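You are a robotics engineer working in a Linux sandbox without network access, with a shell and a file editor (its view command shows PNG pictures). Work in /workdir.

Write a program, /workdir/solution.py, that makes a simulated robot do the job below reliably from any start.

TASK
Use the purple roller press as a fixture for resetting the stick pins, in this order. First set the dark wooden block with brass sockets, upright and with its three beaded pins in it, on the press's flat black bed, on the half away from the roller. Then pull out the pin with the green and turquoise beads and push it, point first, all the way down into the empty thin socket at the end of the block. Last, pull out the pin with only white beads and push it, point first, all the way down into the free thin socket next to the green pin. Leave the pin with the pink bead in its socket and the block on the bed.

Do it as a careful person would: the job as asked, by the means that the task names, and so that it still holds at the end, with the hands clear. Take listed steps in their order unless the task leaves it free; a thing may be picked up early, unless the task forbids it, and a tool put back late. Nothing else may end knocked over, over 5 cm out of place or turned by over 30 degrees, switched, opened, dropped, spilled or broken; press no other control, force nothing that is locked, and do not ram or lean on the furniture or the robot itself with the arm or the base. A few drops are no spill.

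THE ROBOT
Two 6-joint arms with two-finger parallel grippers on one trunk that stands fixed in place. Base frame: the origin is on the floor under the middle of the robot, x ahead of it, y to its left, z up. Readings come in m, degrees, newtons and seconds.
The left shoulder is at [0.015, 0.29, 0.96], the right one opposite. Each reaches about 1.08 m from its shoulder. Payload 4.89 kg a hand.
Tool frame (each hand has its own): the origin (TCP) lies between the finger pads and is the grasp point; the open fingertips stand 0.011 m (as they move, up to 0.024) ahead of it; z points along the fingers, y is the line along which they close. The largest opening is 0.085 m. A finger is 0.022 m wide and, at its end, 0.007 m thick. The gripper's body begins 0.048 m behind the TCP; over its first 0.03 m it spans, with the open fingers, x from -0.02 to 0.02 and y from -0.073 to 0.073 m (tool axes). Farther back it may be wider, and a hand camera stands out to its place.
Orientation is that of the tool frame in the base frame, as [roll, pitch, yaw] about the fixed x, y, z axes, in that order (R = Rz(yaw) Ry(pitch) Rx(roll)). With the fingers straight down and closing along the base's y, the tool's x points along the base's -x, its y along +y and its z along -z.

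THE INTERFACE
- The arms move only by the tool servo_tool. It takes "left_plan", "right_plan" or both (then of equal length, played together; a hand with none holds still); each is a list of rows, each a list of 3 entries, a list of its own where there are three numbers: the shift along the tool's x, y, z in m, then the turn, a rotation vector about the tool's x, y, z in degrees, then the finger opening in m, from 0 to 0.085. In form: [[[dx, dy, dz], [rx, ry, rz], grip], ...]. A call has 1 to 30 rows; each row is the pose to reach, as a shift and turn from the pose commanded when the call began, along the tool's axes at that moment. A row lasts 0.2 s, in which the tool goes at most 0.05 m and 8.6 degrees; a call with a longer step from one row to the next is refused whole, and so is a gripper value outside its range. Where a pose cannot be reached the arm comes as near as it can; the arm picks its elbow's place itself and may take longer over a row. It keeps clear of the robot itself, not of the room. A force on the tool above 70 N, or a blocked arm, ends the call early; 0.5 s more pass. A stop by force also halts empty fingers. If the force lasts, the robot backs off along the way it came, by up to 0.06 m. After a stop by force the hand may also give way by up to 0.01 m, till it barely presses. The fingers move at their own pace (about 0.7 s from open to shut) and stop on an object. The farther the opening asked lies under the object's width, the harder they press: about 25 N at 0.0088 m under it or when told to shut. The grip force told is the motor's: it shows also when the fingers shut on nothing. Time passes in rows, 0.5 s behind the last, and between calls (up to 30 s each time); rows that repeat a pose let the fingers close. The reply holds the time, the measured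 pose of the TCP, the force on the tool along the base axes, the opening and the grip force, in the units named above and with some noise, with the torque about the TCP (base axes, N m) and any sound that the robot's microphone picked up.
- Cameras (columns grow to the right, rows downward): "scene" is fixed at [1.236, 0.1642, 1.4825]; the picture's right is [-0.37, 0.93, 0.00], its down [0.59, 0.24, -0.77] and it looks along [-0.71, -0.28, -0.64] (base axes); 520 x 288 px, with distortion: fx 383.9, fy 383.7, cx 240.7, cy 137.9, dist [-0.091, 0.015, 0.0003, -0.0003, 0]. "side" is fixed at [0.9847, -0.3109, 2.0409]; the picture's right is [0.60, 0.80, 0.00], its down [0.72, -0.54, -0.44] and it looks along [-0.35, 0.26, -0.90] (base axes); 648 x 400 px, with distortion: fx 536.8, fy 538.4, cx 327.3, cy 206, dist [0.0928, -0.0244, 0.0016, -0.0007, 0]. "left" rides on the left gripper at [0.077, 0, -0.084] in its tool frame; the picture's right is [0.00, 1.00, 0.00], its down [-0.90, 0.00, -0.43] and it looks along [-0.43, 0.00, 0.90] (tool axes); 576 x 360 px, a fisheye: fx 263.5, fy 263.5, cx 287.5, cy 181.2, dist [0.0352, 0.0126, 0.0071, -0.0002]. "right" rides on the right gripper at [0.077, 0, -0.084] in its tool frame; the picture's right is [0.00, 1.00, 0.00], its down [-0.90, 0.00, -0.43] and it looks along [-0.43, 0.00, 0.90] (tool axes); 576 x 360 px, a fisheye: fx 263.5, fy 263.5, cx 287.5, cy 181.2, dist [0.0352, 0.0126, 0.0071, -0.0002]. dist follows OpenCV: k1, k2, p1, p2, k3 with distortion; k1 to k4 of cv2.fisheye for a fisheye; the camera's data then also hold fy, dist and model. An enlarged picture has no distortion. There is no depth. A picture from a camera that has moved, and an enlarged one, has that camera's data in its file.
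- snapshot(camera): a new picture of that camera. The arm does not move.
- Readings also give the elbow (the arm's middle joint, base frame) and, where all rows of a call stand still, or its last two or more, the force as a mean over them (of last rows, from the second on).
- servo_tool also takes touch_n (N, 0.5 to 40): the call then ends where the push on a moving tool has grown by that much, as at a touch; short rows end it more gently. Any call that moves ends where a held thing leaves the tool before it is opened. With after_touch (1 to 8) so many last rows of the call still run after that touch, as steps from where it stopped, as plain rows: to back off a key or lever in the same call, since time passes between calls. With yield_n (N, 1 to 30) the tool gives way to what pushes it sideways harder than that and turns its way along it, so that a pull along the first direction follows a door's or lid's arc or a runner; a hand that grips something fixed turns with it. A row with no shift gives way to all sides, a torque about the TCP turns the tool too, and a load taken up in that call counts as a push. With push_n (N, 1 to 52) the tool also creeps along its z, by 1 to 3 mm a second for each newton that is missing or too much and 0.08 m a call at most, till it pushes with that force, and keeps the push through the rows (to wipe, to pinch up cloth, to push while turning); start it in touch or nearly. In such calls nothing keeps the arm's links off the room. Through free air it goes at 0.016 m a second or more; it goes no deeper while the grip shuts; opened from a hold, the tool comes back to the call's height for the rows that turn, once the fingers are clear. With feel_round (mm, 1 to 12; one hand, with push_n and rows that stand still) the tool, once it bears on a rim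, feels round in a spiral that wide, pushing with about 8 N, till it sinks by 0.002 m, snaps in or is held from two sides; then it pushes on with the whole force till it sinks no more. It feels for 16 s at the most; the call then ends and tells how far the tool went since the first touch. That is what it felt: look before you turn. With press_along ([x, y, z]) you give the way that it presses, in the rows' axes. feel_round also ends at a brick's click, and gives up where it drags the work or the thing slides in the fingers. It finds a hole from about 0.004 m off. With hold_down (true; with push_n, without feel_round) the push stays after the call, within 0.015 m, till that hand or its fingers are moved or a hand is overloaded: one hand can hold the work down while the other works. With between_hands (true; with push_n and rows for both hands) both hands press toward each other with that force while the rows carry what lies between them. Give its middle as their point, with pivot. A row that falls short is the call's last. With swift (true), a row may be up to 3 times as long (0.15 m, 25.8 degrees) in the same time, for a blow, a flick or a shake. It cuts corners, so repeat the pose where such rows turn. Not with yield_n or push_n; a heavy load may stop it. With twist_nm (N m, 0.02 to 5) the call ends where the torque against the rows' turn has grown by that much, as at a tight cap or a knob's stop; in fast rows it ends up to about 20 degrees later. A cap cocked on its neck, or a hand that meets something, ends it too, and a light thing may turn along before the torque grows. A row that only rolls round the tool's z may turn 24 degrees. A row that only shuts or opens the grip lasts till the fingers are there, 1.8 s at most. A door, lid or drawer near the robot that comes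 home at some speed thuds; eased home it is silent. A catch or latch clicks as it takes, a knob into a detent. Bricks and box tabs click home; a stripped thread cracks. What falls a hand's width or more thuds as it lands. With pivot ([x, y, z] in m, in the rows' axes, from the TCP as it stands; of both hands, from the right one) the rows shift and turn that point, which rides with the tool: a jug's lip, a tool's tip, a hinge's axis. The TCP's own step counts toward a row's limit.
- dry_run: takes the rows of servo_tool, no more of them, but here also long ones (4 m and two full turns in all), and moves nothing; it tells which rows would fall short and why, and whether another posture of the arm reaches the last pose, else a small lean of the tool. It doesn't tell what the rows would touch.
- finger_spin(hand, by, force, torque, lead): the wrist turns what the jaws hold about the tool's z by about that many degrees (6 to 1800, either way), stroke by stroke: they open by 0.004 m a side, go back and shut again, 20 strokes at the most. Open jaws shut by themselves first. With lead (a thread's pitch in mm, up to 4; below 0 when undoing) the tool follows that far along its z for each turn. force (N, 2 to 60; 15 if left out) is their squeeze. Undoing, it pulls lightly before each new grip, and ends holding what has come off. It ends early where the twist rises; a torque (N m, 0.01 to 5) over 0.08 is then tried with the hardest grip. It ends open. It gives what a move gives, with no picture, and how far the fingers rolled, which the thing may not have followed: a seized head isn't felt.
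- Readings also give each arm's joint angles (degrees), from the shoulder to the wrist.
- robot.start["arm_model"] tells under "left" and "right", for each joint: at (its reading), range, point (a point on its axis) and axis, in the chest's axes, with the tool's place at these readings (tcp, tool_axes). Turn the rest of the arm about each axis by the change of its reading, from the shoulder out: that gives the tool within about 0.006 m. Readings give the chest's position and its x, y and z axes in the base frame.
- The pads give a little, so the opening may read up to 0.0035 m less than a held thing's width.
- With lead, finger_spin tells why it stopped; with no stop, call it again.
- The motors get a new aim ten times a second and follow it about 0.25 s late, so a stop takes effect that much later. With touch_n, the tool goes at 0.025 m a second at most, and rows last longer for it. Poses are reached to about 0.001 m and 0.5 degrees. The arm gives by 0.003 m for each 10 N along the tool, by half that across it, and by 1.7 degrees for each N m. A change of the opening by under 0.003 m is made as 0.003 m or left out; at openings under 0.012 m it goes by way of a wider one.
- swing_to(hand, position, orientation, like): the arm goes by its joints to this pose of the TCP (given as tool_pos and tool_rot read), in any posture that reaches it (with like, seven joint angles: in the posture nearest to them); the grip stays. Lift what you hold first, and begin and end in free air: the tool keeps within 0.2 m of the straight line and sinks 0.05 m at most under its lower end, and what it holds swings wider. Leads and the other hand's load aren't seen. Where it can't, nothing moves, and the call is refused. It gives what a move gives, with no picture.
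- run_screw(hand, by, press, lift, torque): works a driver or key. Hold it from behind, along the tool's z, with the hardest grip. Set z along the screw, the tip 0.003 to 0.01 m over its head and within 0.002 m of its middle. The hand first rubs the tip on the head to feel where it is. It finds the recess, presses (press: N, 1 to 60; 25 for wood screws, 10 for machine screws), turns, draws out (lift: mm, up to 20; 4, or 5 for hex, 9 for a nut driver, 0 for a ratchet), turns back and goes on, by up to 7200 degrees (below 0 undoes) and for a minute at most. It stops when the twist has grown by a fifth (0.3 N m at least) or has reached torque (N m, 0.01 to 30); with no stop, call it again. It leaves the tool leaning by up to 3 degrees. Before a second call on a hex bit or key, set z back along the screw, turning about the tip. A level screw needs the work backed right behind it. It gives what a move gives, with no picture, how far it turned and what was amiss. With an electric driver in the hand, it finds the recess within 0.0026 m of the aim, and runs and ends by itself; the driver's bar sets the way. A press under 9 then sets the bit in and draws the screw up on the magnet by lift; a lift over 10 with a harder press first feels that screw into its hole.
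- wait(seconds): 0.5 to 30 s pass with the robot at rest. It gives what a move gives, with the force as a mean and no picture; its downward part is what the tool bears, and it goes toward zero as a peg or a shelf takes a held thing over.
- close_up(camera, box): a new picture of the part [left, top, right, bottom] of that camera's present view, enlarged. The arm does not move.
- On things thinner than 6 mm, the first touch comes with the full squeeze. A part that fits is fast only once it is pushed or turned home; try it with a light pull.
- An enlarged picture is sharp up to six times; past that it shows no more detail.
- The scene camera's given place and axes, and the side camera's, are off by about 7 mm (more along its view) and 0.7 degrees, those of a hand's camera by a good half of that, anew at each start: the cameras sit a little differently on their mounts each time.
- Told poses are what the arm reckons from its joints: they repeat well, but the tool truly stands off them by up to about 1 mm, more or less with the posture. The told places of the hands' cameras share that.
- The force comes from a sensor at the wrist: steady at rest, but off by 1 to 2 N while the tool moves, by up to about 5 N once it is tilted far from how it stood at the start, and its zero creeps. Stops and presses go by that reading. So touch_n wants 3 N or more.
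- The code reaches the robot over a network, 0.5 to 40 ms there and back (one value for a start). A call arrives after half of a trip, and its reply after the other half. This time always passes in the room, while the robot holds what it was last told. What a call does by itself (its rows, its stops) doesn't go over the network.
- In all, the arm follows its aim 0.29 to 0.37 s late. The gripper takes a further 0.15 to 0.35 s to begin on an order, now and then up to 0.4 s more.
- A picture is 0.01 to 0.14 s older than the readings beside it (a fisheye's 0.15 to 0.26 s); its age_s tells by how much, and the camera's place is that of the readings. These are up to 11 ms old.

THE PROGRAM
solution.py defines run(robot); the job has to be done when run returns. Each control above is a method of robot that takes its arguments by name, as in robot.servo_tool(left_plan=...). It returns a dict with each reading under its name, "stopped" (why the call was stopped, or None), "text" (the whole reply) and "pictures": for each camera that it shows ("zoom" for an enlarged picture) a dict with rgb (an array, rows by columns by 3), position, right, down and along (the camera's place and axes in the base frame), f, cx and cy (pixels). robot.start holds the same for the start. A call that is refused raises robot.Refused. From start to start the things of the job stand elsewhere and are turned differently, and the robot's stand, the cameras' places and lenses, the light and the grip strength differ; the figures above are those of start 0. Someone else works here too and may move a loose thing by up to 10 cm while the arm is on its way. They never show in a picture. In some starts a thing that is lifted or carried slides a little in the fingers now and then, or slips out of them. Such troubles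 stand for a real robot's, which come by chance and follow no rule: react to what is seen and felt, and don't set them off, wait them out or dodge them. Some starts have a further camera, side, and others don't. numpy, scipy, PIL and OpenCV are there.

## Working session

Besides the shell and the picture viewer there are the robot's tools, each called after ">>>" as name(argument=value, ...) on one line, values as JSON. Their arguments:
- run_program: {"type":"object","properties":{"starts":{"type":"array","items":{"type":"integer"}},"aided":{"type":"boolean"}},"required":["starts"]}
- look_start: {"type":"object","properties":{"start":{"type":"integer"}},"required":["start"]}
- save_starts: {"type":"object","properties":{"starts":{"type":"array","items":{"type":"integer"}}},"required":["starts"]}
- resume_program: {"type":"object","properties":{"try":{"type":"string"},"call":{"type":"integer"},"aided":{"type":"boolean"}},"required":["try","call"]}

Start 0 reads:
time_s: 0.0
left_tool_pos: [0.5499, 0.1084, 1.0041]
left_tool_rot: [180.0, 0.0, -180.0]
left_contact_force: [0.0, 0.0, 0.0]
left_moment: [0.0, 0.0, 0.0]
left_finger_gap: 0.0851
left_gripper_force: 0.1
left_joint angles: [19.1, 12.8, 0.0, 96.3, 109.1, 90.0, 19.1]
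left_elbow: [0.1471, 0.382, 1.3741]
right_tool_pos: [0.6648, -0.3884, 1.0889]
right_tool_rot: [180.0, 0.0, 180.0]
right_contact_force: [0.0, 0.0, 0.0]
right_moment: [0.0, 0.0, 0.0]
right_finger_gap: 0.0851
right_gripper_force: 0.0
right_joint angles: [-9.8, 13.7, 0.0, 82.4, 96.1, 90.0, -9.8]
right_elbow: [0.1613, -0.43, 1.373]
chest position: [-0.0001, 0.0002, 0.96]
chest axes: [[1.0, 0.0, 0.0], [0.0, 1.0, 0.0], [0.0, 0.0, 1.0]]
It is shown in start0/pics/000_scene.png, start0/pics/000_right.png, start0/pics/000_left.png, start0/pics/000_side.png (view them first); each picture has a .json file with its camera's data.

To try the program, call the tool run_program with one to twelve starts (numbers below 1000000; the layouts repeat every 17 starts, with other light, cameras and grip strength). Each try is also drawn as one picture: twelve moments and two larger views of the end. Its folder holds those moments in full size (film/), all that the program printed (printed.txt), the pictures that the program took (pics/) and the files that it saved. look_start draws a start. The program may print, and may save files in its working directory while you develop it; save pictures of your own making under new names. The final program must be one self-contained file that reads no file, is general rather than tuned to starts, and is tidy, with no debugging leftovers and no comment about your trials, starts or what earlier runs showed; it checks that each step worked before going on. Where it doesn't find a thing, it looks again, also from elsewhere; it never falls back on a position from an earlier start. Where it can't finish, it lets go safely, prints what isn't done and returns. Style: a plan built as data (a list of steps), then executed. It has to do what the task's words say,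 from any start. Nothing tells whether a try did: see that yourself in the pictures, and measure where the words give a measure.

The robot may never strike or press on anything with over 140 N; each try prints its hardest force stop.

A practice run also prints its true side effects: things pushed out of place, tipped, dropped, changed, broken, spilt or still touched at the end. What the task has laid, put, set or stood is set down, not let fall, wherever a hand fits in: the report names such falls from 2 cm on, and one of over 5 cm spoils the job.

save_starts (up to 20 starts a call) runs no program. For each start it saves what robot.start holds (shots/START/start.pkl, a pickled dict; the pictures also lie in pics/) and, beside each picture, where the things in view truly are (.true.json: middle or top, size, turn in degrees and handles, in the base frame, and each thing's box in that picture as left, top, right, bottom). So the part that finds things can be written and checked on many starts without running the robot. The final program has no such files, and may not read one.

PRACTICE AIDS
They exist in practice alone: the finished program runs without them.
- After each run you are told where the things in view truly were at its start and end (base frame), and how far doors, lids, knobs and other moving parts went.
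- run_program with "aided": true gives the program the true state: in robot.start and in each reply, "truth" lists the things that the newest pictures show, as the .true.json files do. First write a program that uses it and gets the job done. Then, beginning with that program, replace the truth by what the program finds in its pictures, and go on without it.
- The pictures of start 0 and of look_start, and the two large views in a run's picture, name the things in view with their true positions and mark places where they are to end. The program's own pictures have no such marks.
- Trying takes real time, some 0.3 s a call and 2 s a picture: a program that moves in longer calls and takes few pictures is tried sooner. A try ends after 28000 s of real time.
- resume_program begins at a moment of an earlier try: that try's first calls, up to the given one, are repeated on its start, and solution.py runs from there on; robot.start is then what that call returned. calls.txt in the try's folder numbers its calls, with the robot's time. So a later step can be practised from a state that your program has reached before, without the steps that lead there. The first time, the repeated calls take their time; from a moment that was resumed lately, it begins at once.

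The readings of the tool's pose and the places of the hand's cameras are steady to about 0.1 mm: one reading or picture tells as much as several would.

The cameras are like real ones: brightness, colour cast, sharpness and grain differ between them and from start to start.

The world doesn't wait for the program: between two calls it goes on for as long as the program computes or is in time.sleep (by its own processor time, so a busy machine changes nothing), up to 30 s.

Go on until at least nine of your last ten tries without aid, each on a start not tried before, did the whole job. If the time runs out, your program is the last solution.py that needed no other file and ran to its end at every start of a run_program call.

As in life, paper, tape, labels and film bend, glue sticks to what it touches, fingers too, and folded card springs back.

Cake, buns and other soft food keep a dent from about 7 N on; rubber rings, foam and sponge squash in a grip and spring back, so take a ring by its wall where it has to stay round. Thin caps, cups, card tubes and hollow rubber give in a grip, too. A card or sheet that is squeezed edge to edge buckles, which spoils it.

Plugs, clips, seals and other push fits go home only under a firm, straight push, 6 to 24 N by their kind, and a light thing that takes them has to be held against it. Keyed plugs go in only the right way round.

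```bash
cd /workdir; ls -laR . | head -50; cat start0/pics/*.json; nproc; free -g; python3 -c "import cv2, scipy, numpy; print(cv2.__version__, scipy.__version__, numpy.__version__)"; pip list 2>/dev/null
```

```text
.:
total 16
drwxr-xr-x  4 agent agent 4096 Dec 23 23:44 .
drwxr-xr-x 22 root  root  4096 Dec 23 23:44 ..
drwxr-xr-x  2 agent agent 4096 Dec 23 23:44 pics
drwxr-xr-x  3 agent agent 4096 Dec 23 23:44 start0

./pics:
total 8
drwxr-xr-x 2 agent agent 4096 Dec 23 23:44 .
drwxr-xr-x 4 agent agent 4096 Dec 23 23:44 ..

./start0:
total 12
drwxr-xr-x 3 agent agent 4096 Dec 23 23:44 .
drwxr-xr-x 4 agent agent 4096 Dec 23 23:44 ..
drwxr-xr-x 2 agent agent 4096 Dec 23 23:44 pics

./start0/pics:
total 1308
drwxr-xr-x 2 agent agent   4096 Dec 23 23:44 .
drwxr-xr-x 3 agent agent   4096 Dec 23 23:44 ..
-rw-r--r-- 1 agent agent    270 Jan  1  1970 000_left.json
-rw-r--r-- 1 agent agent 367003 Jan  1  1970 000_left.png
-rw-r--r-- 1 agent agent    272 Jan  1  1970 000_right.json
-rw-r--r-- 1 agent agent 319086 Jan  1  1970 000_right.png
-rw-r--r-- 1 agent agent    273 Jan  1  1970 000_scene.json
-rw-r--r-- 1 agent agent 261454 Jan  1  1970 000_scene.png
-rw-r--r-- 1 agent agent    273 Jan  1  1970 000_side.json
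-rw-r--r-- 1 agent agent 362416 Jan  1  1970 000_side.png
{"position": [0.4734, 0.1104, 1.0889], "right": [-0.0004, 1.0, 0.001], "down": [0.9027, -0.0001, 0.4305], "along": [0.4305, 0.001, -0.9027], "f": 263.5, "cx": 287.5, "cy": 181.2, "fy": 263.5, "dist": [0.0352, 0.0126, 0.0071, -0.0002], "model": "fisheye", "age_s": 0.229}{"position": [0.5874, -0.3878, 1.1735], "right": [-0.0009, 1.0, 0.0009], "down": [0.9027, 0.0004, 0.4302], "along": [0.4302, 0.0012, -0.9027], "f": 263.5, "cx": 287.5, "cy": 181.2, "fy": 263.5, "dist": [0.0352, 0.0126, 0.0071, -0.0002], "model": "fisheye", "age_s": 0.177}{"position": [1.236, 0.1642, 1.4825], "right": [-0.3691, 0.9294, 0.0], "down": [0.5939, 0.2359, -0.7692], "along": [-0.7149, -0.2839, -0.639], "f": 383.9, "cx": 240.7, "cy": 137.9, "fy": 383.7, "dist": [-0.091, 0.015, 0.0003, -0.0003, 0], "model": "radial", "age_s": 0.041}{"position": [0.9847, -0.3109, 2.0409], "right": [0.5981, 0.8014, 0.0], "down": [0.72, -0.5373, -0.4392], "along": [-0.352, 0.2627, -0.8984], "f": 536.8, "cx": 327.3, "cy": 206.0, "fy": 538.4, "dist": [0.0928, -0.0244, 0.0016, -0.0007, 0], "model": "radial", "age_s": 0.02}2
               total        used        free      shared  buff/cache   available
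Mem:               3           0           3           0           0           3
Swap:              0           0           0
4.12.0 1.16.1 2.3.5
```

View /workdir/start0/pics/000_scene.png

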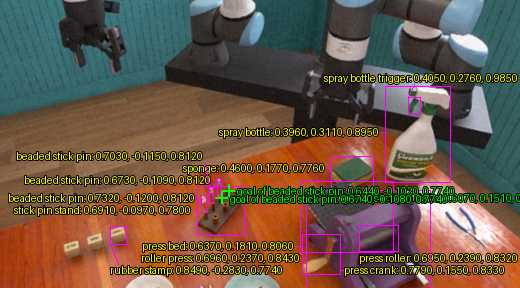

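View /workdir/start0/pics/000_side.png

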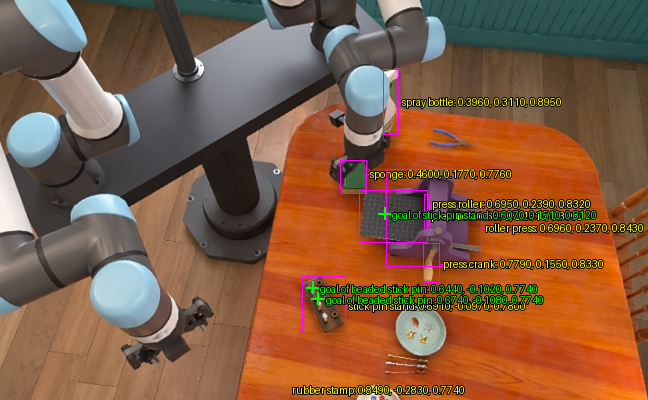

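View /workdir/start0/pics/000_left.png

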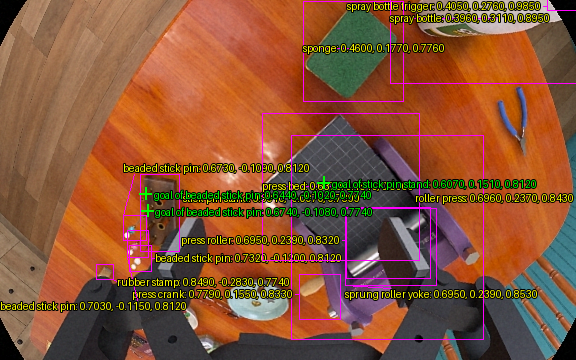

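View /workdir/start0/pics/000_right.png

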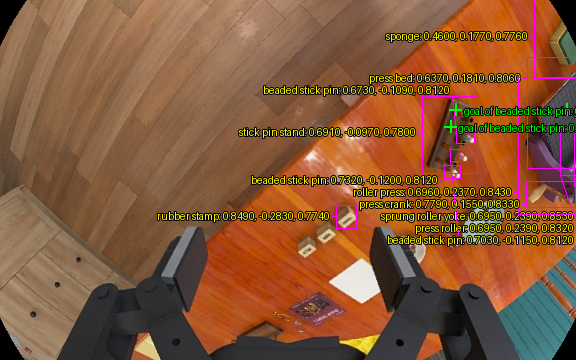

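>>> save_starts(starts=[0,1,2,3,4,5,6,7,8,9,10,11,12,13,14,15,16])

```text
shots/0: start.pkl, pics/000_scene.true.json, pics/000_right.true.json, pics/000_left.true.json, pics/000_side.true.json
shots/1: start.pkl, pics/000_scene.true.json, pics/000_right.true.json, pics/000_left.true.json, pics/000_side.true.json
shots/2: start.pkl, pics/000_scene.true.json, pics/000_right.true.json, pics/000_left.true.json, pics/000_side.true.json
shots/3: start.pkl, pics/000_scene.true.json, pics/000_right.true.json, pics/000_left.true.json, pics/000_side.true.json
shots/4: start.pkl, pics/000_scene.true.json, pics/000_right.true.json, pics/000_left.true.json, pics/000_side.true.json
shots/5: start.pkl, pics/000_scene.true.json, pics/000_right.true.json, pics/000_left.true.json, pics/000_side.true.json
shots/6: start.pkl, pics/000_scene.true.json, pics/000_right.true.json, pics/000_left.true.json, pics/000_side.true.json
shots/7: start.pkl, pics/000_scene.true.json, pics/000_right.true.json, pics/000_left.true.json, pics/000_side.true.json
shots/8: start.pkl, pics/000_scene.true.json, pics/000_right.true.json, pics/000_left.true.json, pics/000_side.true.json
shots/9: start.pkl, pics/000_scene.true.json, pics/000_right.true.json, pics/000_left.true.json, pics/000_side.true.json
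shots/10: start.pkl, pics/000_scene.true.json, pics/000_right.true.json, pics/000_left.true.json, pics/000_side.true.json
shots/11: start.pkl, pics/000_scene.true.json, pics/000_right.true.json, pics/000_left.true.json, pics/000_side.true.json
shots/12: start.pkl, pics/000_scene.true.json, pics/000_right.true.json, pics/000_left.true.json, pics/000_side.true.json
shots/13: start.pkl, pics/000_scene.true.json, pics/000_right.true.json, pics/000_left.true.json, pics/000_side.true.json
shots/14: start.pkl, pics/000_scene.true.json, pics/000_right.true.json, pics/000_left.true.json, pics/000_side.true.json
shots/15: start.pkl, pics/000_scene.true.json, pics/000_right.true.json, pics/000_left.true.json, pics/000_side.true.json
shots/16: start.pkl, pics/000_scene.true.json, pics/000_right.true.json, pics/000_left.true.json, pics/000_side.true.json
```

```bash
cd /workdir; ls shots/0/pics; cat shots/0/pics/000_left.true.json; echo; python3 -c "
import pickle
s=pickle.load(open('shots/0/start.pkl','rb'))
for k,v in s.items():
    if k=='pictures':
        for c,p in v.items(): print(c,{a:(b.shape if hasattr(b,'shape') and a=='rgb' else b) for a,b in p.items()})
    else: print(k,v)
"
```

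```text
000_left.json
000_left.png
000_left.true.json
000_right.json
000_right.png
000_right.true.json
000_scene.json
000_scene.png
000_scene.true.json
000_side.json
000_side.png
000_side.true.json
{"time_s": 0.0, "things": [{"name": "stick pin stand", "centre": [0.691, -0.097, 0.78], "size": [0.13, 0.052, 0.04], "yaw": 169.0, "tilt": 0, "foot_top_z": [0.76, 0.8], "box": [140, 174, 179, 251]}, {"name": "bed of the roller press", "top": [0.628, 0.172, 0.812], "size": [0.12, 0.15], "yaw": -45.0}, {"name": "beaded stick pin", "centre": [0.673, -0.109, 0.812], "size": [0.009, 0.009, 0.077], "yaw": 170.0, "tilt": 3, "foot_top_z": [0.774, 0.851], "box": [123, 215, 146, 240]}, {"name": "narrow socket of the pin stand", "top": [0.644, -0.102, 0.774], "size": [0.004, 0.004], "yaw": 169.0}, {"name": "beaded stick pin", "centre": [0.732, -0.12, 0.812], "size": [0.009, 0.009, 0.077], "yaw": 169.0, "tilt": 3, "foot_top_z": [0.774, 0.851], "box": [129, 245, 151, 271]}, {"name": "narrow socket of the pin stand", "top": [0.674, -0.108, 0.774], "size": [0.004, 0.004], "yaw": 169.0}, {"name": "spray bottle trigger", "centre": [0.405, 0.276, 0.985], "handles": [[0.407, 0.269, 0.98]], "moves": "turns", "axis": [0.97, 0.26, 0.0], "pivot": [0.404, 0.28, 1.008], "now": -0.0, "shut_open": [0.0, 20.0], "box": [547, -38, 584, 10]}, {"name": "press bed", "centre": [0.637, 0.181, 0.806], "moves": "slides", "axis": [0.71, 0.71, 0.0], "now": 0.0, "shut_open": [0.0, 0.165], "box": [262, 113, 419, 260]}, {"name": "sprung roller yoke", "centre": [0.695, 0.239, 0.853], "moves": "slides", "axis": [0.0, 0.0, 1.0], "now": -0.0, "shut_open": [0.0, 0.009], "box": [345, 208, 436, 285]}, {"name": "sponge", "centre": [0.46, 0.177, 0.776], "corners": [[0.513, 0.174, 0.763], [0.442, 0.228, 0.763], [0.406, 0.18, 0.777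], [0.477, 0.126, 0.789]], "top_z": 0.792, "box": [303, 1, 403, 101]}, {"name": "press roller", "centre": [0.695, 0.239, 0.832], "moves": "turns", "axis": [0.71, -0.71, 0.0], "pivot": [0.695, 0.239, 0.832], "now": -0.0, "shut_open": [0.0, 360.0], "box": [346, 207, 430, 278]}, {"name": "roller press", "centre": [0.696, 0.237, 0.843], "size": [0.178, 0.25, 0.166], "yaw": -45.0, "tilt": 0, "foot_top_z": [0.76, 0.926], "box": [291, 135, 483, 339]}, {"name": "press crank", "centre": [0.779, 0.155, 0.833], "handles": [[0.79, 0.144, 0.812]], "moves": "turns", "axis": [-0.71, 0.71, 0.0], "pivot": [0.766, 0.168, 0.878], "now": 0.0, "shut_open": [0.0, 360.0], "box": [299, 274, 340, 319]}, {"name": "spray bottle", "centre": [0.396, 0.311, 0.895], "size": [0.111, 0.058, 0.27], "yaw": 105.0, "tilt": 0, "foot_top_z": [0.76, 1.03], "box": [390, -89, 602, 83]}, {"name": "beaded stick pin", "centre": [0.703, -0.115, 0.812], "size": [0.009, 0.009, 0.077], "yaw": 170.0, "tilt": 2, "foot_top_z": [0.774, 0.851], "box": [127, 230, 148, 257]}, {"name": "rubber stamp", "centre": [0.849, -0.283, 0.774], "size": [0.03, 0.02, 0.029], "yaw": -45.0, "tilt": 0, "foot_top_z": [0.76, 0.789], "box": [96, 264, 113, 279]}]}
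stopped None
text time_s: 0.0
left_tool_pos: [0.5499, 0.1084, 1.0041]
left_tool_rot: [180.0, 0.0, -180.0]
left_contact_force: [0.0, 0.0, 0.0]
left_moment: [0.0, 0.0, 0.0]
left_finger_gap: 0.0851
left_gripper_force: 0.1
left_joint angles: [19.1, 12.8, 0.0, 96.3, 109.1, 90.0, 19.1]
left_elbow: [0.1471, 0.382, 1.3741]
right_tool_pos: [0.6648, -0.3884, 1.0889]
right_tool_rot: [180.0, 0.0, 180.0]
right_contact_force: [0.0, 0.0, 0.0]
right_moment: [0.0, 0.0, 0.0]
right_finger_gap: 0.0851
right_gripper_force: 0.0
right_joint angles: [-9.8, 13.7, 0.0, 82.4, 96.1, 90.0, -9.8]
right_elbow: [0.1613, -0.43, 1.373]
chest position: [-0.0001, 0.0002, 0.96]
chest axes: [[1.0, 0.0, 0.0], [0.0, 1.0, 0.0], [0.0, 0.0, 1.0]]
time_s 0.0
left_tool_pos [0.5499, 0.1084, 1.0041]
left_tool_rot [180.0, 0.0, -180.0]
left_contact_force [0.0, 0.0, 0.0]
left_moment [0.0, 0.0, 0.0]
left_finger_gap 0.0851
left_gripper_force 0.1
left_joint angles [19.1, 12.8, 0.0, 96.3, 109.1, 90.0, 19.1]
left_elbow [0.1471, 0.382, 1.3741]
right_tool_pos [0.6648, -0.3884, 1.0889]
right_tool_rot [180.0, 0.0, 180.0]
right_contact_force [0.0, 0.0, 0.0]
right_moment [0.0, 0.0, 0.0]
right_finger_gap 0.0851
right_gripper_force 0.0
right_joint angles [-9.8, 13.7, 0.0, 82.4, 96.1, 90.0, -9.8]
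right_elbow [0.1613, -0.43, 1.373]
chest position [-0.0001, 0.0002, 0.96]
chest axes [[1.0, 0.0, 0.0], [0.0, 1.0, 0.0], [0.0, 0.0, 1.0]]
scene {'position': array([1.236 , 0.1642, 1.4825]), 'right': array([-0.3691,  0.9294,  0.    ]), 'down': array([ 0.5939,  0.2359, -0.7692]), 'along': array([-0.7149, -0.2839, -0.639 ]), 'f': 383.9, 'cx': 240.7, 'cy': 137.9, 'fy': 383.7, 'dist': array([-0.091 ,  0.015 ,  0.0003, -0.0003,  0.    ]), 'model': 'radial', 'age_s': 0.041, 'rgb': (288, 520, 3)}
right {'position': array([ 0.5874, -0.3878,  1.1735]), 'right': array([-9.e-04,  1.e+00,  9.e-04]), 'down': array([9.027e-01, 4.000e-04, 4.302e-01]), 'along': array([ 0.4302,  0.0012, -0.9027]), 'f': 263.5, 'cx': 287.5, 'cy': 181.2, 'fy': 263.5, 'dist': array([ 0.0352,  0.0126,  0.0071, -0.0002]), 'model': 'fisheye', 'age_s': 0.177, 'rgb': (360, 576, 3)}
left {'position': array([0.4734, 0.1104, 1.0889]), 'right': array([-4.e-04,  1.e+00,  1.e-03]), 'down': array([ 9.027e-01, -1.000e-04,  4.305e-01]), 'along': array([ 0.4305,  0.001 , -0.9027]), 'f': 263.5, 'cx': 287.5, 'cy': 181.2, 'fy': 263.5, 'dist': array([ 0.0352,  0.0126,  0.0071, -0.0002]), 'model': 'fisheye', 'age_s': 0.229, 'rgb': (360, 576, 3)}
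side {'position': array([ 0.9847, -0.3109,  2.0409]), 'right': array([0.5981, 0.8014, 0.    ]), 'down': array([ 0.72  , -0.5373, -0.4392]), 'along': array([-0.352 ,  0.2627, -0.8984]), 'f': 536.8, 'cx': 327.3, 'cy': 206.0, 'fy': 538.4, 'dist': array([ 0.0928, -0.0244,  0.0016, -0.0007,  0.    ]), 'model': 'radial', 'age_s': 0.02, 'rgb': (400, 648, 3)}
arm_model {'left': {'at': [19.1, 12.83, 0.0, 96.27, 109.12, 90.0, 19.07], 'range': [[-170.0, 170.0], [-95.0, 112.0], [0.0, 0.0], [2.0, 164.0], [-66.0, 273.0], [-170.0, 170.0], [-175.0, 175.0]], 'point': [[0.06, 0.42, 0.0], [0.0148, 0.2896, 0.0], [0.0148, 0.2896, 0.0], [0.1469, 0.3825, 0.4144], [0.4969, 0.2613, 0.2861], [0.4554, 0.1413, 0.2861], [0.5499, 0.1085, 0.1861]], 'axis': [[0.0, 0.0, -1.0], [0.3272, 0.9449, 0.0], [0.0, 0.0, 0.0], [0.3272, 0.9449, 0.0], [-0.3272, -0.9449, 0.0], [0.9449, -0.3272, 0.0003], [-0.0003, 0.0001, 1.0]], 'slides': [False, False, False, False, False, False, False], 'tcp': [0.5499, 0.1085, 0.0441], 'tool_axes': [[-1.0, 0.0005, -0.0003], [0.0005, 1.0, -0.0001], [0.0003, -0.0001, -1.0]]}, 'right': {'at': [-9.79, 13.74, 0.0, 82.39, 96.11, 90.0, -9.79], 'range': [[-170.0, 170.0], [-95.0, 112.0], [0.0, 0.0], [2.0, 164.0], [-66.0, 273.0], [-170.0, 170.0], [-175.0, 175.0]], 'point': [[0.06, -0.42, 0.0], [0.0835, -0.284, 0.0], [0.0835, -0.284, 0.0], [0.1606, -0.4303, 0.4128], [0.5447, -0.4965, 0.371], [0.5663, -0.3714, 0.371], [0.6648, -0.3884, 0.271]], 'axis': [[0.0, 0.0, 1.0], [0.17, 0.9854, 0.0], [0.0, 0.0, 0.0], [0.17, 0.9854, 0.0], [-0.17, -0.9854, 0.0], [-0.9854, 0.17, 0.0002], [-0.0003, 0.0, -1.0]], 'slides': [False, False, False, False, False, False, False], 'tcp': [0.6648, -0.3884, 0.1289], 'tool_axes': [[-1.0, 0.0001, 0.0003], [0.0001, 1.0, 0.0], [-0.0003, 0.0, -1.0]]}}
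```

```bash
cd /workdir; cat > /tmp/summ.py <<'E'
import json,glob,pickle
for s in range(17):
    th={}
    for f in glob.glob(f'shots/{s}/pics/*.true.json'):
        for t in json.load(open(f))['things']:
            th[(t['name'],tuple(t.get('centre',t.get('top',[]))))]=t
    st=pickle.load(open(f'shots/{s}/start.pkl','rb'))
    print('==',s,list(st['pictures']),st['left_tool_pos'],st['right_tool_pos'],st['chest position'], [ (c,p['rgb'].shape, p['f']) for c,p in st['pictures'].items()])
    for k in sorted(th):
        t=th[k]
        if any(w in k[0] for w in ['yoke','press roller','trigger']): continue
        print('  ',k[0],k[1],t.get('size'),t.get('yaw'),t.get('tilt'),t.get('foot_top_z'),t.get('axis',''),t.get('now',''),t.get('handles',''))
E
python3 /tmp/summ.py
```

```text
== 0 ['scene', 'right', 'left', 'side'] [0.5499, 0.1084, 1.0041] [0.6648, -0.3884, 1.0889] [-0.0001, 0.0002, 0.96] [('scene', (288, 520, 3), 383.9), ('right', (360, 576, 3), 263.5), ('left', (360, 576, 3), 263.5), ('side', (400, 648, 3), 536.8)]
   beaded stick pin (0.673, -0.109, 0.812) [0.009, 0.009, 0.077] 170.0 3 [0.774, 0.851]   
   beaded stick pin (0.703, -0.115, 0.812) [0.009, 0.009, 0.077] 170.0 2 [0.774, 0.851]   
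   beaded stick pin (0.732, -0.12, 0.812) [0.009, 0.009, 0.077] 169.0 3 [0.774, 0.851]   
   bed of the roller press (0.628, 0.172, 0.812) [0.12, 0.15] -45.0 None None   
   narrow socket of the pin stand (0.644, -0.102, 0.774) [0.004, 0.004] 169.0 None None   
   narrow socket of the pin stand (0.674, -0.108, 0.774) [0.004, 0.004] 169.0 None None   
   press bed (0.637, 0.181, 0.806) None None None None [0.71, 0.71, 0.0] 0.0 
   press crank (0.779, 0.155, 0.833) None None None None [-0.71, 0.71, 0.0] 0.0 [[0.79, 0.144, 0.812]]
   roller press (0.696, 0.237, 0.843) [0.178, 0.25, 0.166] -45.0 0 [0.76, 0.926]   
   rubber stamp (0.849, -0.283, 0.774) [0.03, 0.02, 0.029] -45.0 0 [0.76, 0.789]   
   sponge (0.46, 0.177, 0.776) None None None None   
   spray bottle (0.396, 0.311, 0.895) [0.111, 0.058, 0.27] 105.0 0 [0.76, 1.03]   
   stick pin stand (0.691, -0.097, 0.78) [0.13, 0.052, 0.04] 169.0 0 [0.76, 0.8]   
== 1 ['scene', 'right', 'left', 'side'] [0.5607, 0.0102, 1.0873] [0.5033, -0.5235, 0.9966] [-0.0, -0.0003, 0.9599] [('scene', (288, 520, 3), 383.9), ('right', (360, 576, 3), 263.5), ('left', (360, 576, 3), 263.5), ('side', (400, 648, 3), 534.8)]
   beaded stick pin (0.777, -0.34, 0.812) [0.009, 0.009, 0.077] -151.0 3 [0.774, 0.851]   
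   beaded stick pin (0.803, -0.325, 0.812) [0.009, 0.009, 0.077] -151.0 2 [0.774, 0.851]   
   beaded stick pin (0.829, -0.311, 0.812) [0.009, 0.009, 0.077] -151.0 3 [0.774, 0.851]   
   bed of the roller press (0.664, 0.137, 0.812) [0.12, 0.15] -45.0 None None   
   narrow socket of the pin stand (0.75, -0.353, 0.774) [0.004, 0.004] -151.0 None None   
   narrow socket of the pin stand (0.776, -0.339, 0.774) [0.004, 0.004] -151.0 None None   
   press bed (0.672, 0.145, 0.806) None None None None [0.71, 0.71, 0.0] 0.0 
   press crank (0.814, 0.12, 0.833) None None None None [-0.71, 0.71, 0.0] 0.0 [[0.825, 0.109, 0.812]]
   roller press (0.732, 0.202, 0.843) [0.178, 0.25, 0.166] -45.0 0 [0.76, 0.926]   
   sponge (0.495, 0.142, 0.776) None None None None   
   spray bottle (0.431, 0.276, 0.895) [0.111, 0.058, 0.27] 105.0 0 [0.76, 1.03]   
   stick pin stand (0.782, -0.319, 0.78) [0.13, 0.052, 0.04] -151.0 0 [0.76, 0.8]   
== 2 ['scene', 'right', 'left', 'side'] [0.5828, 0.1354, 0.9996] [0.6522, -0.4252, 1.0693] [-0.0, -0.0001, 0.96] [('scene', (288, 520, 3), 292.6), ('right', (360, 576, 3), 263.5), ('left', (360, 576, 3), 263.5), ('side', (400, 648, 3), 536.8)]
   beaded stick pin (0.918, -0.275, 0.812) [0.009, 0.009, 0.077] 137.0 2 [0.774, 0.851]   
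   beaded stick pin (0.94, -0.295, 0.812) [0.009, 0.009, 0.077] 137.0 3 [0.774, 0.851]   
   bed of the roller press (0.664, 0.137, 0.812) [0.12, 0.15] -45.0 None None   
   chain-nose pliers (0.579, 0.428, 0.764) [0.121, 0.035, 0.011] 37.0 0 [0.759, 0.77]   
   narrow socket of the pin stand (0.875, -0.233, 0.774) [0.004, 0.004] 137.0 None None   
   narrow socket of the pin stand (0.897, -0.253, 0.774) [0.004, 0.004] 137.0 None None   
   pliers arm (0.551, 0.44, 0.764) None None None None [0.0, 0.0, -1.0] -0.0 
   press bed (0.672, 0.145, 0.806) None None None None [0.71, 0.71, 0.0] 0.0 
   press crank (0.814, 0.119, 0.833) None None None None [-0.71, 0.71, 0.0] 0.0 [[0.825, 0.108, 0.812]]
   roller press (0.732, 0.202, 0.843) [0.178, 0.25, 0.166] -45.0 0 [0.76, 0.926]   
   sponge (0.495, 0.141, 0.776) None None None None   
   spray bottle (0.431, 0.276, 0.895) [0.111, 0.058, 0.27] 105.0 0 [0.76, 1.03]   
   stick pin stand (0.918, -0.253, 0.78) [0.13, 0.052, 0.04] 137.0 0 [0.76, 0.8]   
== 3 ['scene', 'right', 'left', 'side'] [0.5323, 0.1752, 1.0776] [0.5833, -0.3774, 1.0721] [-0.0001, 0.0001, 0.96] [('scene', (288, 520, 3), 382.0), ('right', (360, 576, 3), 263.5), ('left', (360, 576, 3), 263.5), ('side', (400, 648, 3), 536.8)]
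   beaded stick pin (0.776, -0.141, 0.812) [0.009, 0.009, 0.077] -110.0 3 [0.774, 0.851]   
   beaded stick pin (0.786, -0.112, 0.812) [0.009, 0.009, 0.077] -110.0 2 [0.774, 0.851]   
   beaded stick pin (0.796, -0.084, 0.812) [0.009, 0.009, 0.077] -110.0 3 [0.774, 0.851]   
   bed of the roller press (0.664, 0.137, 0.812) [0.12, 0.15] -45.0 None None   
   chain-nose pliers (0.579, 0.428, 0.764) [0.121, 0.035, 0.011] 37.0 0 [0.759, 0.77]   
   narrow socket of the pin stand (0.765, -0.168, 0.774) [0.004, 0.004] -110.0 None None   
   narrow socket of the pin stand (0.775, -0.14, 0.774) [0.004, 0.004] -110.0 None None   
   press bed (0.672, 0.145, 0.806) None None None None [0.71, 0.71, 0.0] 0.0 
   press crank (0.814, 0.12, 0.833) None None None None [-0.71, 0.71, 0.0] 0.0 [[0.825, 0.109, 0.812]]
   roller press (0.732, 0.202, 0.843) [0.178, 0.25, 0.166] -45.0 0 [0.76, 0.926]   
   sponge (0.495, 0.142, 0.776) None None None None   
   spray bottle (0.431, 0.276, 0.895) [0.111, 0.058, 0.27] 105.0 0 [0.76, 1.03]   
   stick pin stand (0.767, -0.121, 0.78) [0.13, 0.052, 0.04] -110.0 0 [0.76, 0.8]   
== 4 ['scene', 'right', 'left', 'side'] [0.5961, 0.1431, 1.0703] [0.5019, -0.4157, 1.0379] [0.0, 0.0, 0.9601] [('scene', (288, 520, 3), 348.1), ('right', (360, 576, 3), 263.5), ('left', (360, 576, 3), 263.5), ('side', (400, 648, 3), 536.8)]
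   beaded stick pin (0.683, -0.212, 0.812) [0.009, 0.009, 0.077] 76.0 3 [0.774, 0.851]   
   beaded stick pin (0.69, -0.183, 0.812) [0.009, 0.009, 0.077] 76.0 2 [0.774, 0.851]   
   beaded stick pin (0.697, -0.154, 0.812) [0.009, 0.009, 0.077] 76.0 3 [0.774, 0.851]   
   bed of the roller press (0.628, 0.102, 0.812) [0.12, 0.15] -45.0 None None   
   chain-nose pliers (0.544, 0.393, 0.764) [0.121, 0.035, 0.011] 37.0 0 [0.759, 0.77]   
   narrow socket of the pin stand (0.699, -0.154, 0.774) [0.004, 0.004] 76.0 None None   
   narrow socket of the pin stand (0.706, -0.125, 0.774) [0.004, 0.004] 76.0 None None   
   press bed (0.637, 0.11, 0.806) None None None None [0.71, 0.71, 0.0] 0.0 
   press crank (0.779, 0.084, 0.833) None None None None [-0.71, 0.71, 0.0] 0.0 [[0.79, 0.073, 0.812]]
   roller press (0.696, 0.167, 0.843) [0.178, 0.25, 0.166] -45.0 0 [0.76, 0.926]   
   sponge (0.46, 0.106, 0.776) None None None None   
   spray bottle (0.396, 0.241, 0.895) [0.111, 0.058, 0.27] 105.0 0 [0.76, 1.03]   
   stick pin stand (0.709, -0.172, 0.78) [0.13, 0.052, 0.04] 76.0 0 [0.76, 0.8]   
== 5 ['scene', 'right', 'left', 'side'] [0.5506, 0.105, 1.0324] [0.5417, -0.382, 1.0476] [0.0002, 0.0, 0.9601] [('scene', (288, 520, 3), 383.9), ('right', (360, 576, 3), 263.5), ('left', (360, 576, 3), 263.5), ('side', (400, 648, 3), 536.8)]
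   beaded stick pin (0.775, -0.224, 0.812) [0.009, 0.009, 0.077] -21.0 3 [0.774, 0.851]   
   beaded stick pin (0.802, -0.235, 0.812) [0.009, 0.009, 0.077] -21.0 2 [0.774, 0.851]   
   beaded stick pin (0.831, -0.246, 0.812) [0.009, 0.009, 0.077] -21.0 3 [0.774, 0.851]   
   bed of the roller press (0.699, 0.102, 0.812) [0.12, 0.15] -45.0 None None   
   chain-nose pliers (0.614, 0.393, 0.764) [0.121, 0.035, 0.011] 37.0 0 [0.759, 0.77]   
   narrow socket of the pin stand (0.83, -0.247, 0.774) [0.004, 0.004] -21.0 None None   
   narrow socket of the pin stand (0.858, -0.258, 0.774) [0.004, 0.004] -21.0 None None   
   press bed (0.708, 0.11, 0.806) None None None None [0.71, 0.71, 0.0] 0.0 
   press crank (0.849, 0.084, 0.833) None None None None [-0.71, 0.71, 0.0] 0.0 [[0.86, 0.073, 0.812]]
   roller press (0.767, 0.167, 0.843) [0.178, 0.25, 0.166] -45.0 0 [0.76, 0.926]   
   sponge (0.53, 0.106, 0.776) None None None None   
   spray bottle (0.467, 0.241, 0.895) [0.111, 0.058, 0.27] 105.0 0 [0.76, 1.03]   
   stick pin stand (0.811, -0.255, 0.78) [0.13, 0.052, 0.04] -21.0 0 [0.76, 0.8]   
== 6 ['scene', 'right', 'left', 'side'] [0.5551, 0.0777, 1.0795] [0.6536, -0.4201, 1.0273] [0.0001, -0.0001, 0.96] [('scene', (288, 520, 3), 383.9), ('right', (360, 576, 3), 263.5), ('left', (360, 576, 3), 263.5), ('side', (400, 648, 3), 431.1)]
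   beaded stick pin (0.861, -0.246, 0.812) [0.009, 0.009, 0.077] 100.0 3 [0.774, 0.851]   
   beaded stick pin (0.866, -0.275, 0.812) [0.009, 0.009, 0.077] 100.0 2 [0.774, 0.851]   
   beaded stick pin (0.871, -0.305, 0.812) [0.009, 0.009, 0.077] 100.0 3 [0.774, 0.851]   
   bed of the roller press (0.699, 0.102, 0.812) [0.12, 0.15] -45.0 None None   
   narrow socket of the pin stand (0.858, -0.216, 0.774) [0.004, 0.004] 100.0 None None   
   narrow socket of the pin stand (0.863, -0.245, 0.774) [0.004, 0.004] 100.0 None None   
   press bed (0.708, 0.11, 0.806) None None None None [0.71, 0.71, 0.0] 0.0 
   press crank (0.849, 0.084, 0.833) None None None None [-0.71, 0.71, 0.0] 0.0 [[0.86, 0.073, 0.812]]
   roller press (0.767, 0.167, 0.843) [0.178, 0.25, 0.166] -45.0 0 [0.76, 0.926]   
   rubber stamp (0.919, -0.353, 0.774) [0.03, 0.02, 0.029] -45.0 0 [0.76, 0.789]   
   sponge (0.53, 0.106, 0.776) None None None None   
   spray bottle (0.467, 0.241, 0.895) [0.111, 0.058, 0.27] 105.0 0 [0.76, 1.03]   
   stick pin stand (0.879, -0.258, 0.78) [0.13, 0.052, 0.04] 100.0 0 [0.76, 0.8]   
== 7 ['scene', 'right', 'left', 'side'] [0.6319, 0.2897, 1.009] [0.6431, -0.3127, 1.0985] [-0.0, -0.0001, 0.9598] [('scene', (288, 520, 3), 383.9), ('right', (360, 576, 3), 263.5), ('left', (360, 576, 3), 263.5), ('side', (400, 648, 3), 536.8)]
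   beaded stick pin (0.7, -0.017, 0.812) [0.009, 0.009, 0.077] -122.0 3 [0.774, 0.851]   
   beaded stick pin (0.732, 0.033, 0.812) [0.009, 0.009, 0.077] -122.0 3 [0.774, 0.851]   
   bed of the roller press (0.664, 0.207, 0.812) [0.12, 0.15] -45.0 None None   
   chain-nose pliers (0.579, 0.499, 0.764) [0.121, 0.035, 0.011] 37.0 0 [0.759, 0.77]   
   narrow socket of the pin stand (0.683, -0.042, 0.774) [0.004, 0.004] -122.0 None None   
   narrow socket of the pin stand (0.699, -0.017, 0.774) [0.004, 0.004] -122.0 None None   
   pliers arm (0.551, 0.51, 0.764) None None None None [0.0, 0.0, -1.0] -0.0 
   press bed (0.672, 0.216, 0.806) None None None None [0.71, 0.71, 0.0] 0.0 
   press crank (0.814, 0.19, 0.833) None None None None [-0.71, 0.71, 0.0] 0.0 [[0.825, 0.179, 0.812]]
   roller press (0.732, 0.272, 0.843) [0.178, 0.25, 0.166] -45.0 0 [0.76, 0.926]   
   sponge (0.495, 0.212, 0.776) None None None None   
   spray bottle (0.431, 0.346, 0.895) [0.111, 0.058, 0.27] 105.0 0 [0.76, 1.03]   
   stick pin stand (0.695, 0.004, 0.78) [0.13, 0.052, 0.04] -122.0 0 [0.76, 0.8]   
== 8 ['scene', 'right', 'left', 'side'] [0.5593, 0.0351, 1.0618] [0.5739, -0.3903, 1.0325] [0.0001, -0.0002, 0.9599] [('scene', (288, 520, 3), 383.9), ('right', (360, 576, 3), 263.5), ('left', (360, 576, 3), 263.5), ('side', (400, 648, 3), 536.8)]
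   beaded stick pin (0.719, -0.2, 0.812) [0.009, 0.009, 0.077] 95.0 3 [0.774, 0.851]   
   beaded stick pin (0.722, -0.231, 0.812) [0.009, 0.009, 0.077] 95.0 2 [0.774, 0.851]   
   beaded stick pin (0.725, -0.26, 0.812) [0.009, 0.009, 0.077] 95.0 3 [0.774, 0.851]   
   bed of the roller press (0.664, 0.066, 0.812) [0.12, 0.15] -45.0 None None   
   narrow socket of the pin stand (0.718, -0.17, 0.774) [0.004, 0.004] 95.0 None None   
   narrow socket of the pin stand (0.721, -0.2, 0.774) [0.004, 0.004] 95.0 None None   
   press bed (0.672, 0.075, 0.806) None None None None [0.71, 0.71, 0.0] 0.0 
   press crank (0.814, 0.049, 0.833) None None None None [-0.71, 0.71, 0.0] 0.0 [[0.825, 0.038, 0.812]]
   roller press (0.732, 0.131, 0.843) [0.178, 0.25, 0.166] -45.0 0 [0.76, 0.926]   
   rubber stamp (0.884, -0.389, 0.774) [0.03, 0.02, 0.029] -45.0 0 [0.76, 0.789]   
   sponge (0.495, 0.071, 0.776) None None None None   
   spray bottle (0.431, 0.205, 0.895) [0.111, 0.058, 0.27] 105.0 0 [0.76, 1.03]   
   stick pin stand (0.736, -0.214, 0.78) [0.13, 0.052, 0.04] 95.0 0 [0.76, 0.8]   
== 9 ['scene', 'right', 'left', 'side'] [0.544, 0.1369, 1.0521] [0.6529, -0.2819, 1.0518] [-0.0, 0.0001, 0.96] [('scene', (288, 520, 3), 383.9), ('right', (360, 576, 3), 263.5), ('left', (360, 576, 3), 263.5), ('side', (400, 648, 3), 420.5)]
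   beaded stick pin (0.653, -0.156, 0.812) [0.009, 0.009, 0.077] 145.0 3 [0.774, 0.851]   
   beaded stick pin (0.677, -0.174, 0.812) [0.009, 0.009, 0.077] 145.0 2 [0.774, 0.851]   
   beaded stick pin (0.701, -0.191, 0.812) [0.009, 0.009, 0.077] 145.0 3 [0.774, 0.851]   
   bed of the roller press (0.593, 0.137, 0.812) [0.12, 0.15] -45.0 None None   
   narrow socket of the pin stand (0.629, -0.137, 0.774) [0.004, 0.004] 145.0 None None   
   narrow socket of the pin stand (0.654, -0.155, 0.774) [0.004, 0.004] 145.0 None None   
   press bed (0.602, 0.145, 0.806) None None None None [0.71, 0.71, 0.0] 0.0 
   press crank (0.743, 0.119, 0.833) None None None None [-0.71, 0.71, 0.0] 0.0 [[0.754, 0.108, 0.812]]
   roller press (0.661, 0.202, 0.843) [0.178, 0.25, 0.166] -45.0 0 [0.76, 0.926]   
   rubber stamp (0.813, -0.318, 0.774) [0.03, 0.02, 0.029] -45.0 0 [0.76, 0.789]   
   sponge (0.424, 0.141, 0.776) None None None None   
   spray bottle (0.361, 0.277, 0.895) [0.111, 0.058, 0.27] 97.0 0 [0.76, 1.03]   
   stick pin stand (0.674, -0.152, 0.78) [0.13, 0.052, 0.04] 145.0 0 [0.76, 0.8]   
== 10 ['scene', 'right', 'left', 'side'] [0.6424, 0.0773, 0.9978] [0.5079, -0.3293, 0.9958] [0.0, -0.0, 0.96] [('scene', (288, 520, 3), 329.0), ('right', (360, 576, 3), 263.5), ('left', (360, 576, 3), 263.5), ('side', (400, 648, 3), 536.8)]
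   beaded stick pin (0.816, -0.194, 0.812) [0.009, 0.009, 0.077] 152.0 3 [0.774, 0.851]   
   beaded stick pin (0.869, -0.222, 0.812) [0.009, 0.009, 0.077] 152.0 3 [0.774, 0.851]   
   bed of the roller press (0.664, 0.137, 0.812) [0.12, 0.15] -45.0 None None   
   charm dish (0.914, 0.012, 0.77) [0.116, 0.113, 0.02] -45.0 0 [0.76, 0.78]   
   leaf charm (0.892, 0.019, 0.765) [0.015, 0.029, 0.003] -106.0 0 [0.764, 0.767]   
   narrow socket of the pin stand (0.79, -0.178, 0.774) [0.004, 0.004] 152.0 None None   
   narrow socket of the pin stand (0.817, -0.192, 0.774) [0.004, 0.004] 152.0 None None   
   press bed (0.672, 0.145, 0.806) None None None None [0.71, 0.71, 0.0] 0.0 
   press crank (0.814, 0.12, 0.833) None None None None [-0.71, 0.71, 0.0] 0.0 [[0.825, 0.109, 0.812]]
   roller press (0.732, 0.202, 0.843) [0.178, 0.25, 0.166] -45.0 0 [0.76, 0.926]   
   sponge (0.495, 0.142, 0.776) None None None None   
   spray bottle (0.431, 0.276, 0.895) [0.111, 0.058, 0.27] 105.0 0 [0.76, 1.03]   
   stick pin stand (0.837, -0.187, 0.78) [0.13, 0.052, 0.04] 152.0 0 [0.76, 0.8]   
== 11 ['scene', 'right', 'left', 'side'] [0.554, 0.0862, 1.0374] [0.4405, -0.4187, 1.0314] [-0.0001, 0.0001, 0.9599] [('scene', (288, 520, 3), 366.7), ('right', (360, 576, 3), 263.5), ('left', (360, 576, 3), 263.5), ('side', (400, 648, 3), 506.0)]
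   beaded stick pin (0.796, -0.242, 0.812) [0.009, 0.009, 0.077] -34.0 3 [0.774, 0.851]   
   beaded stick pin (0.846, -0.275, 0.812) [0.009, 0.009, 0.077] -34.0 3 [0.774, 0.851]   
   bed of the roller press (0.699, 0.102, 0.812) [0.12, 0.15] -45.0 None None   
   chain-nose pliers (0.614, 0.393, 0.764) [0.121, 0.035, 0.011] 37.0 0 [0.759, 0.77]   
   narrow socket of the pin stand (0.845, -0.276, 0.774) [0.004, 0.004] -34.0 None None   
   narrow socket of the pin stand (0.87, -0.293, 0.774) [0.004, 0.004] -34.0 None None   
   pliers arm (0.586, 0.405, 0.764) None None None None [0.0, 0.0, -1.0] -0.0 
   press bed (0.708, 0.11, 0.806) None None None None [0.71, 0.71, 0.0] 0.0 
   press crank (0.849, 0.084, 0.833) None None None None [-0.71, 0.71, 0.0] 0.0 [[0.86, 0.073, 0.812]]
   roller press (0.767, 0.167, 0.843) [0.178, 0.25, 0.166] -45.0 0 [0.76, 0.926]   
   sponge (0.53, 0.106, 0.776) None None None None   
   spray bottle (0.467, 0.241, 0.895) [0.111, 0.058, 0.27] 105.0 0 [0.76, 1.03]   
   stick pin stand (0.825, -0.28, 0.78) [0.13, 0.052, 0.04] -34.0 0 [0.76, 0.8]   
== 12 ['scene', 'right', 'left', 'side'] [0.5569, 0.0625, 1.0632] [0.6113, -0.3473, 1.0822] [0.0001, 0.0, 0.96] [('scene', (288, 520, 3), 334.6), ('right', (360, 576, 3), 263.5), ('left', (360, 576, 3), 263.5), ('side', (400, 648, 3), 536.8)]
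   beaded stick pin (0.74, -0.148, 0.812) [0.009, 0.009, 0.077] -55.0 3 [0.774, 0.851]   
   beaded stick pin (0.757, -0.173, 0.812) [0.009, 0.009, 0.077] -55.0 2 [0.774, 0.851]   
   beaded stick pin (0.775, -0.198, 0.812) [0.009, 0.009, 0.077] -55.0 3 [0.774, 0.851]   
   bed of the roller press (0.699, 0.102, 0.812) [0.12, 0.15] -45.0 None None   
   narrow socket of the pin stand (0.773, -0.198, 0.774) [0.004, 0.004] -55.0 None None   
   narrow socket of the pin stand (0.79, -0.223, 0.774) [0.004, 0.004] -55.0 None None   
   press bed (0.708, 0.11, 0.806) None None None None [0.71, 0.71, 0.0] 0.0 
   press crank (0.849, 0.084, 0.833) None None None None [-0.71, 0.71, 0.0] 0.0 [[0.86, 0.073, 0.812]]
   roller press (0.767, 0.167, 0.843) [0.178, 0.25, 0.166] -45.0 0 [0.76, 0.926]   
   rubber stamp (0.919, -0.353, 0.774) [0.03, 0.02, 0.029] -45.0 0 [0.76, 0.789]   
   sponge (0.53, 0.106, 0.776) None None None None   
   spray bottle (0.467, 0.241, 0.895) [0.111, 0.058, 0.27] 105.0 0 [0.76, 1.03]   
   stick pin stand (0.753, -0.194, 0.78) [0.13, 0.052, 0.04] -55.0 0 [0.76, 0.8]   
== 13 ['scene', 'right', 'left', 'side'] [0.5302, 0.1822, 1.0141] [0.5671, -0.3054, 1.0997] [-0.0001, -0.0, 0.96] [('scene', (288, 520, 3), 383.9), ('right', (360, 576, 3), 263.5), ('left', (360, 576, 3), 263.5), ('side', (400, 648, 3), 536.8)]
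   beaded stick pin (0.756, -0.143, 0.812) [0.009, 0.009, 0.077] 146.0 3 [0.774, 0.851]   
   beaded stick pin (0.781, -0.16, 0.812) [0.009, 0.009, 0.077] 146.0 2 [0.774, 0.851]   
   beaded stick pin (0.806, -0.177, 0.812) [0.009, 0.009, 0.077] 146.0 3 [0.774, 0.851]   
   bed of the roller press (0.664, 0.208, 0.812) [0.12, 0.15] -45.0 None None   
   chain-nose pliers (0.579, 0.499, 0.764) [0.121, 0.035, 0.011] 37.0 0 [0.759, 0.77]   
   narrow socket of the pin stand (0.732, -0.125, 0.774) [0.004, 0.004] 146.0 None None   
   narrow socket of the pin stand (0.757, -0.142, 0.774) [0.004, 0.004] 146.0 None None   
   press bed (0.672, 0.216, 0.806) None None None None [0.71, 0.71, 0.0] 0.0 
   press crank (0.814, 0.19, 0.833) None None None None [-0.71, 0.71, 0.0] 0.0 [[0.825, 0.179, 0.812]]
   roller press (0.732, 0.273, 0.843) [0.178, 0.25, 0.166] -45.0 0 [0.76, 0.926]   
   sponge (0.495, 0.212, 0.776) None None None None   
   spray bottle (0.431, 0.347, 0.895) [0.111, 0.058, 0.27] 105.0 0 [0.76, 1.03]   
   stick pin stand (0.777, -0.139, 0.78) [0.13, 0.052, 0.04] 146.0 0 [0.76, 0.8]   
== 14 ['scene', 'right', 'left', 'side'] [0.5535, 0.088, 1.0455] [0.4927, -0.3474, 1.0418] [-0.0, -0.0, 0.96] [('scene', (288, 520, 3), 383.9), ('right', (360, 576, 3), 263.5), ('left', (360, 576, 3), 263.5), ('side', (400, 648, 3), 489.6)]
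   beaded stick pin (0.733, -0.239, 0.812) [0.009, 0.009, 0.077] 106.0 3 [0.774, 0.851]   
   beaded stick pin (0.741, -0.268, 0.812) [0.009, 0.009, 0.077] 106.0 2 [0.774, 0.851]   
   beaded stick pin (0.749, -0.297, 0.812) [0.009, 0.009, 0.077] 106.0 3 [0.774, 0.851]   
   bed of the roller press (0.699, 0.102, 0.812) [0.12, 0.15] -45.0 None None   
   chain-nose pliers (0.614, 0.393, 0.764) [0.121, 0.035, 0.011] 37.0 0 [0.759, 0.77]   
   narrow socket of the pin stand (0.726, -0.21, 0.774) [0.004, 0.004] 106.0 None None   
   narrow socket of the pin stand (0.734, -0.239, 0.774) [0.004, 0.004] 106.0 None None   
   press bed (0.708, 0.11, 0.806) None None None None [0.71, 0.71, 0.0] 0.0 
   press crank (0.849, 0.084, 0.833) None None None None [-0.71, 0.71, 0.0] 0.0 [[0.86, 0.073, 0.812]]
   roller press (0.767, 0.167, 0.843) [0.178, 0.25, 0.166] -45.0 0 [0.76, 0.926]   
   sponge (0.53, 0.106, 0.776) None None None None   
   spray bottle (0.467, 0.241, 0.895) [0.111, 0.058, 0.27] 105.0 0 [0.76, 1.03]   
   stick pin stand (0.752, -0.249, 0.78) [0.13, 0.052, 0.04] 106.0 0 [0.76, 0.8]   
== 15 ['scene', 'right', 'left', 'side'] [0.5218, 0.2059, 1.0352] [0.5646, -0.3008, 1.0444] [0.0, -0.0001, 0.9598] [('scene', (288, 520, 3), 356.3), ('right', (360, 576, 3), 263.5), ('left', (360, 576, 3), 263.5), ('side', (400, 648, 3), 535.9)]
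   beaded stick pin (0.634, -0.065, 0.812) [0.009, 0.009, 0.077] -29.0 3 [0.774, 0.851]   
   beaded stick pin (0.659, -0.08, 0.812) [0.009, 0.009, 0.077] -29.0 2 [0.774, 0.851]   
   beaded stick pin (0.686, -0.094, 0.812) [0.009, 0.009, 0.077] -29.0 3 [0.774, 0.851]   
   bed of the roller press (0.664, 0.208, 0.812) [0.12, 0.15] -45.0 None None   
   chain-nose pliers (0.579, 0.499, 0.764) [0.121, 0.035, 0.011] 37.0 0 [0.759, 0.77]   
   narrow socket of the pin stand (0.685, -0.096, 0.774) [0.004, 0.004] -29.0 None None   
   narrow socket of the pin stand (0.712, -0.11, 0.774) [0.004, 0.004] -29.0 None None   
   press bed (0.672, 0.216, 0.806) None None None None [0.71, 0.71, 0.0] 0.0 
   press crank (0.814, 0.19, 0.833) None None None None [-0.71, 0.71, 0.0] 0.0 [[0.825, 0.179, 0.812]]
   roller press (0.732, 0.273, 0.843) [0.178, 0.25, 0.166] -45.0 0 [0.76, 0.926]   
   sponge (0.495, 0.212, 0.776) None None None None   
   spray bottle (0.431, 0.347, 0.895) [0.111, 0.058, 0.27] 105.0 0 [0.76, 1.03]   
   stick pin stand (0.665, -0.101, 0.78) [0.13, 0.052, 0.04] -29.0 0 [0.76, 0.8]   
== 16 ['scene', 'right', 'left', 'side'] [0.559, 0.0414, 1.0692] [0.6164, -0.4414, 1.0411] [0.0, -0.0, 0.9601] [('scene', (288, 520, 3), 383.9), ('right', (360, 576, 3), 263.5), ('left', (360, 576, 3), 263.5), ('side', (400, 648, 3), 437.4)]
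   beaded stick pin (0.783, -0.245, 0.812) [0.009, 0.009, 0.077] 108.0 3 [0.774, 0.851]   
   beaded stick pin (0.793, -0.274, 0.812) [0.009, 0.009, 0.077] 108.0 2 [0.774, 0.851]   
   beaded stick pin (0.801, -0.303, 0.812) [0.009, 0.009, 0.077] 108.0 3 [0.774, 0.851]   
   bed of the roller press (0.699, 0.172, 0.812) [0.12, 0.15] -45.0 None None   
   narrow socket of the pin stand (0.776, -0.216, 0.774) [0.004, 0.004] 108.0 None None   
   narrow socket of the pin stand (0.785, -0.245, 0.774) [0.004, 0.004] 108.0 None None   
   press bed (0.708, 0.181, 0.806) None None None None [0.71, 0.71, 0.0] 0.0 
   press crank (0.849, 0.155, 0.833) None None None None [-0.71, 0.71, 0.0] 0.0 [[0.86, 0.144, 0.812]]
   roller press (0.767, 0.237, 0.843) [0.178, 0.25, 0.166] -45.0 0 [0.76, 0.926]   
   rubber stamp (0.919, -0.282, 0.774) [0.03, 0.02, 0.029] -45.0 0 [0.76, 0.789]   
   sponge (0.53, 0.177, 0.776) None None None None   
   spray bottle (0.467, 0.311, 0.895) [0.111, 0.058, 0.27] 105.0 0 [0.76, 1.03]   
   stick pin stand (0.803, -0.255, 0.78) [0.13, 0.052, 0.04] 108.0 0 [0.76, 0.8]   
```

```bash
cd /workdir; mkdir -p view; cat > /tmp/mont.py <<'E'
import pickle,cv2,numpy as np
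for cam in ['scene','side','left','right']:
  for part,rng in enumerate([range(0,9),range(9,17)]):
    W,H=640,400
    M=np.zeros((3*H,3*W,3),np.uint8)
    for i,s in enumerate(rng):
        st=pickle.load(open(f'shots/{s}/start.pkl','rb'))
        if cam not in st['pictures']: continue
        im=st['pictures'][cam]['rgb'][:,:,::-1]
        k=min(W/im.shape[1],H/im.shape[0])
        im=cv2.resize(im,None,fx=k,fy=k)[:H,:W]
        cv2.putText(im,str(s),(5,25),0,1,(0,255,255),2)
        M[(i//3)*H:(i//3)*H+im.shape[0],(i%3)*W:(i%3)*W+im.shape[1]]=im
    cv2.imwrite(f'view/m_{cam}{part}.jpg',M)
E
python3 /tmp/mont.py
```

```text
(no output)
```

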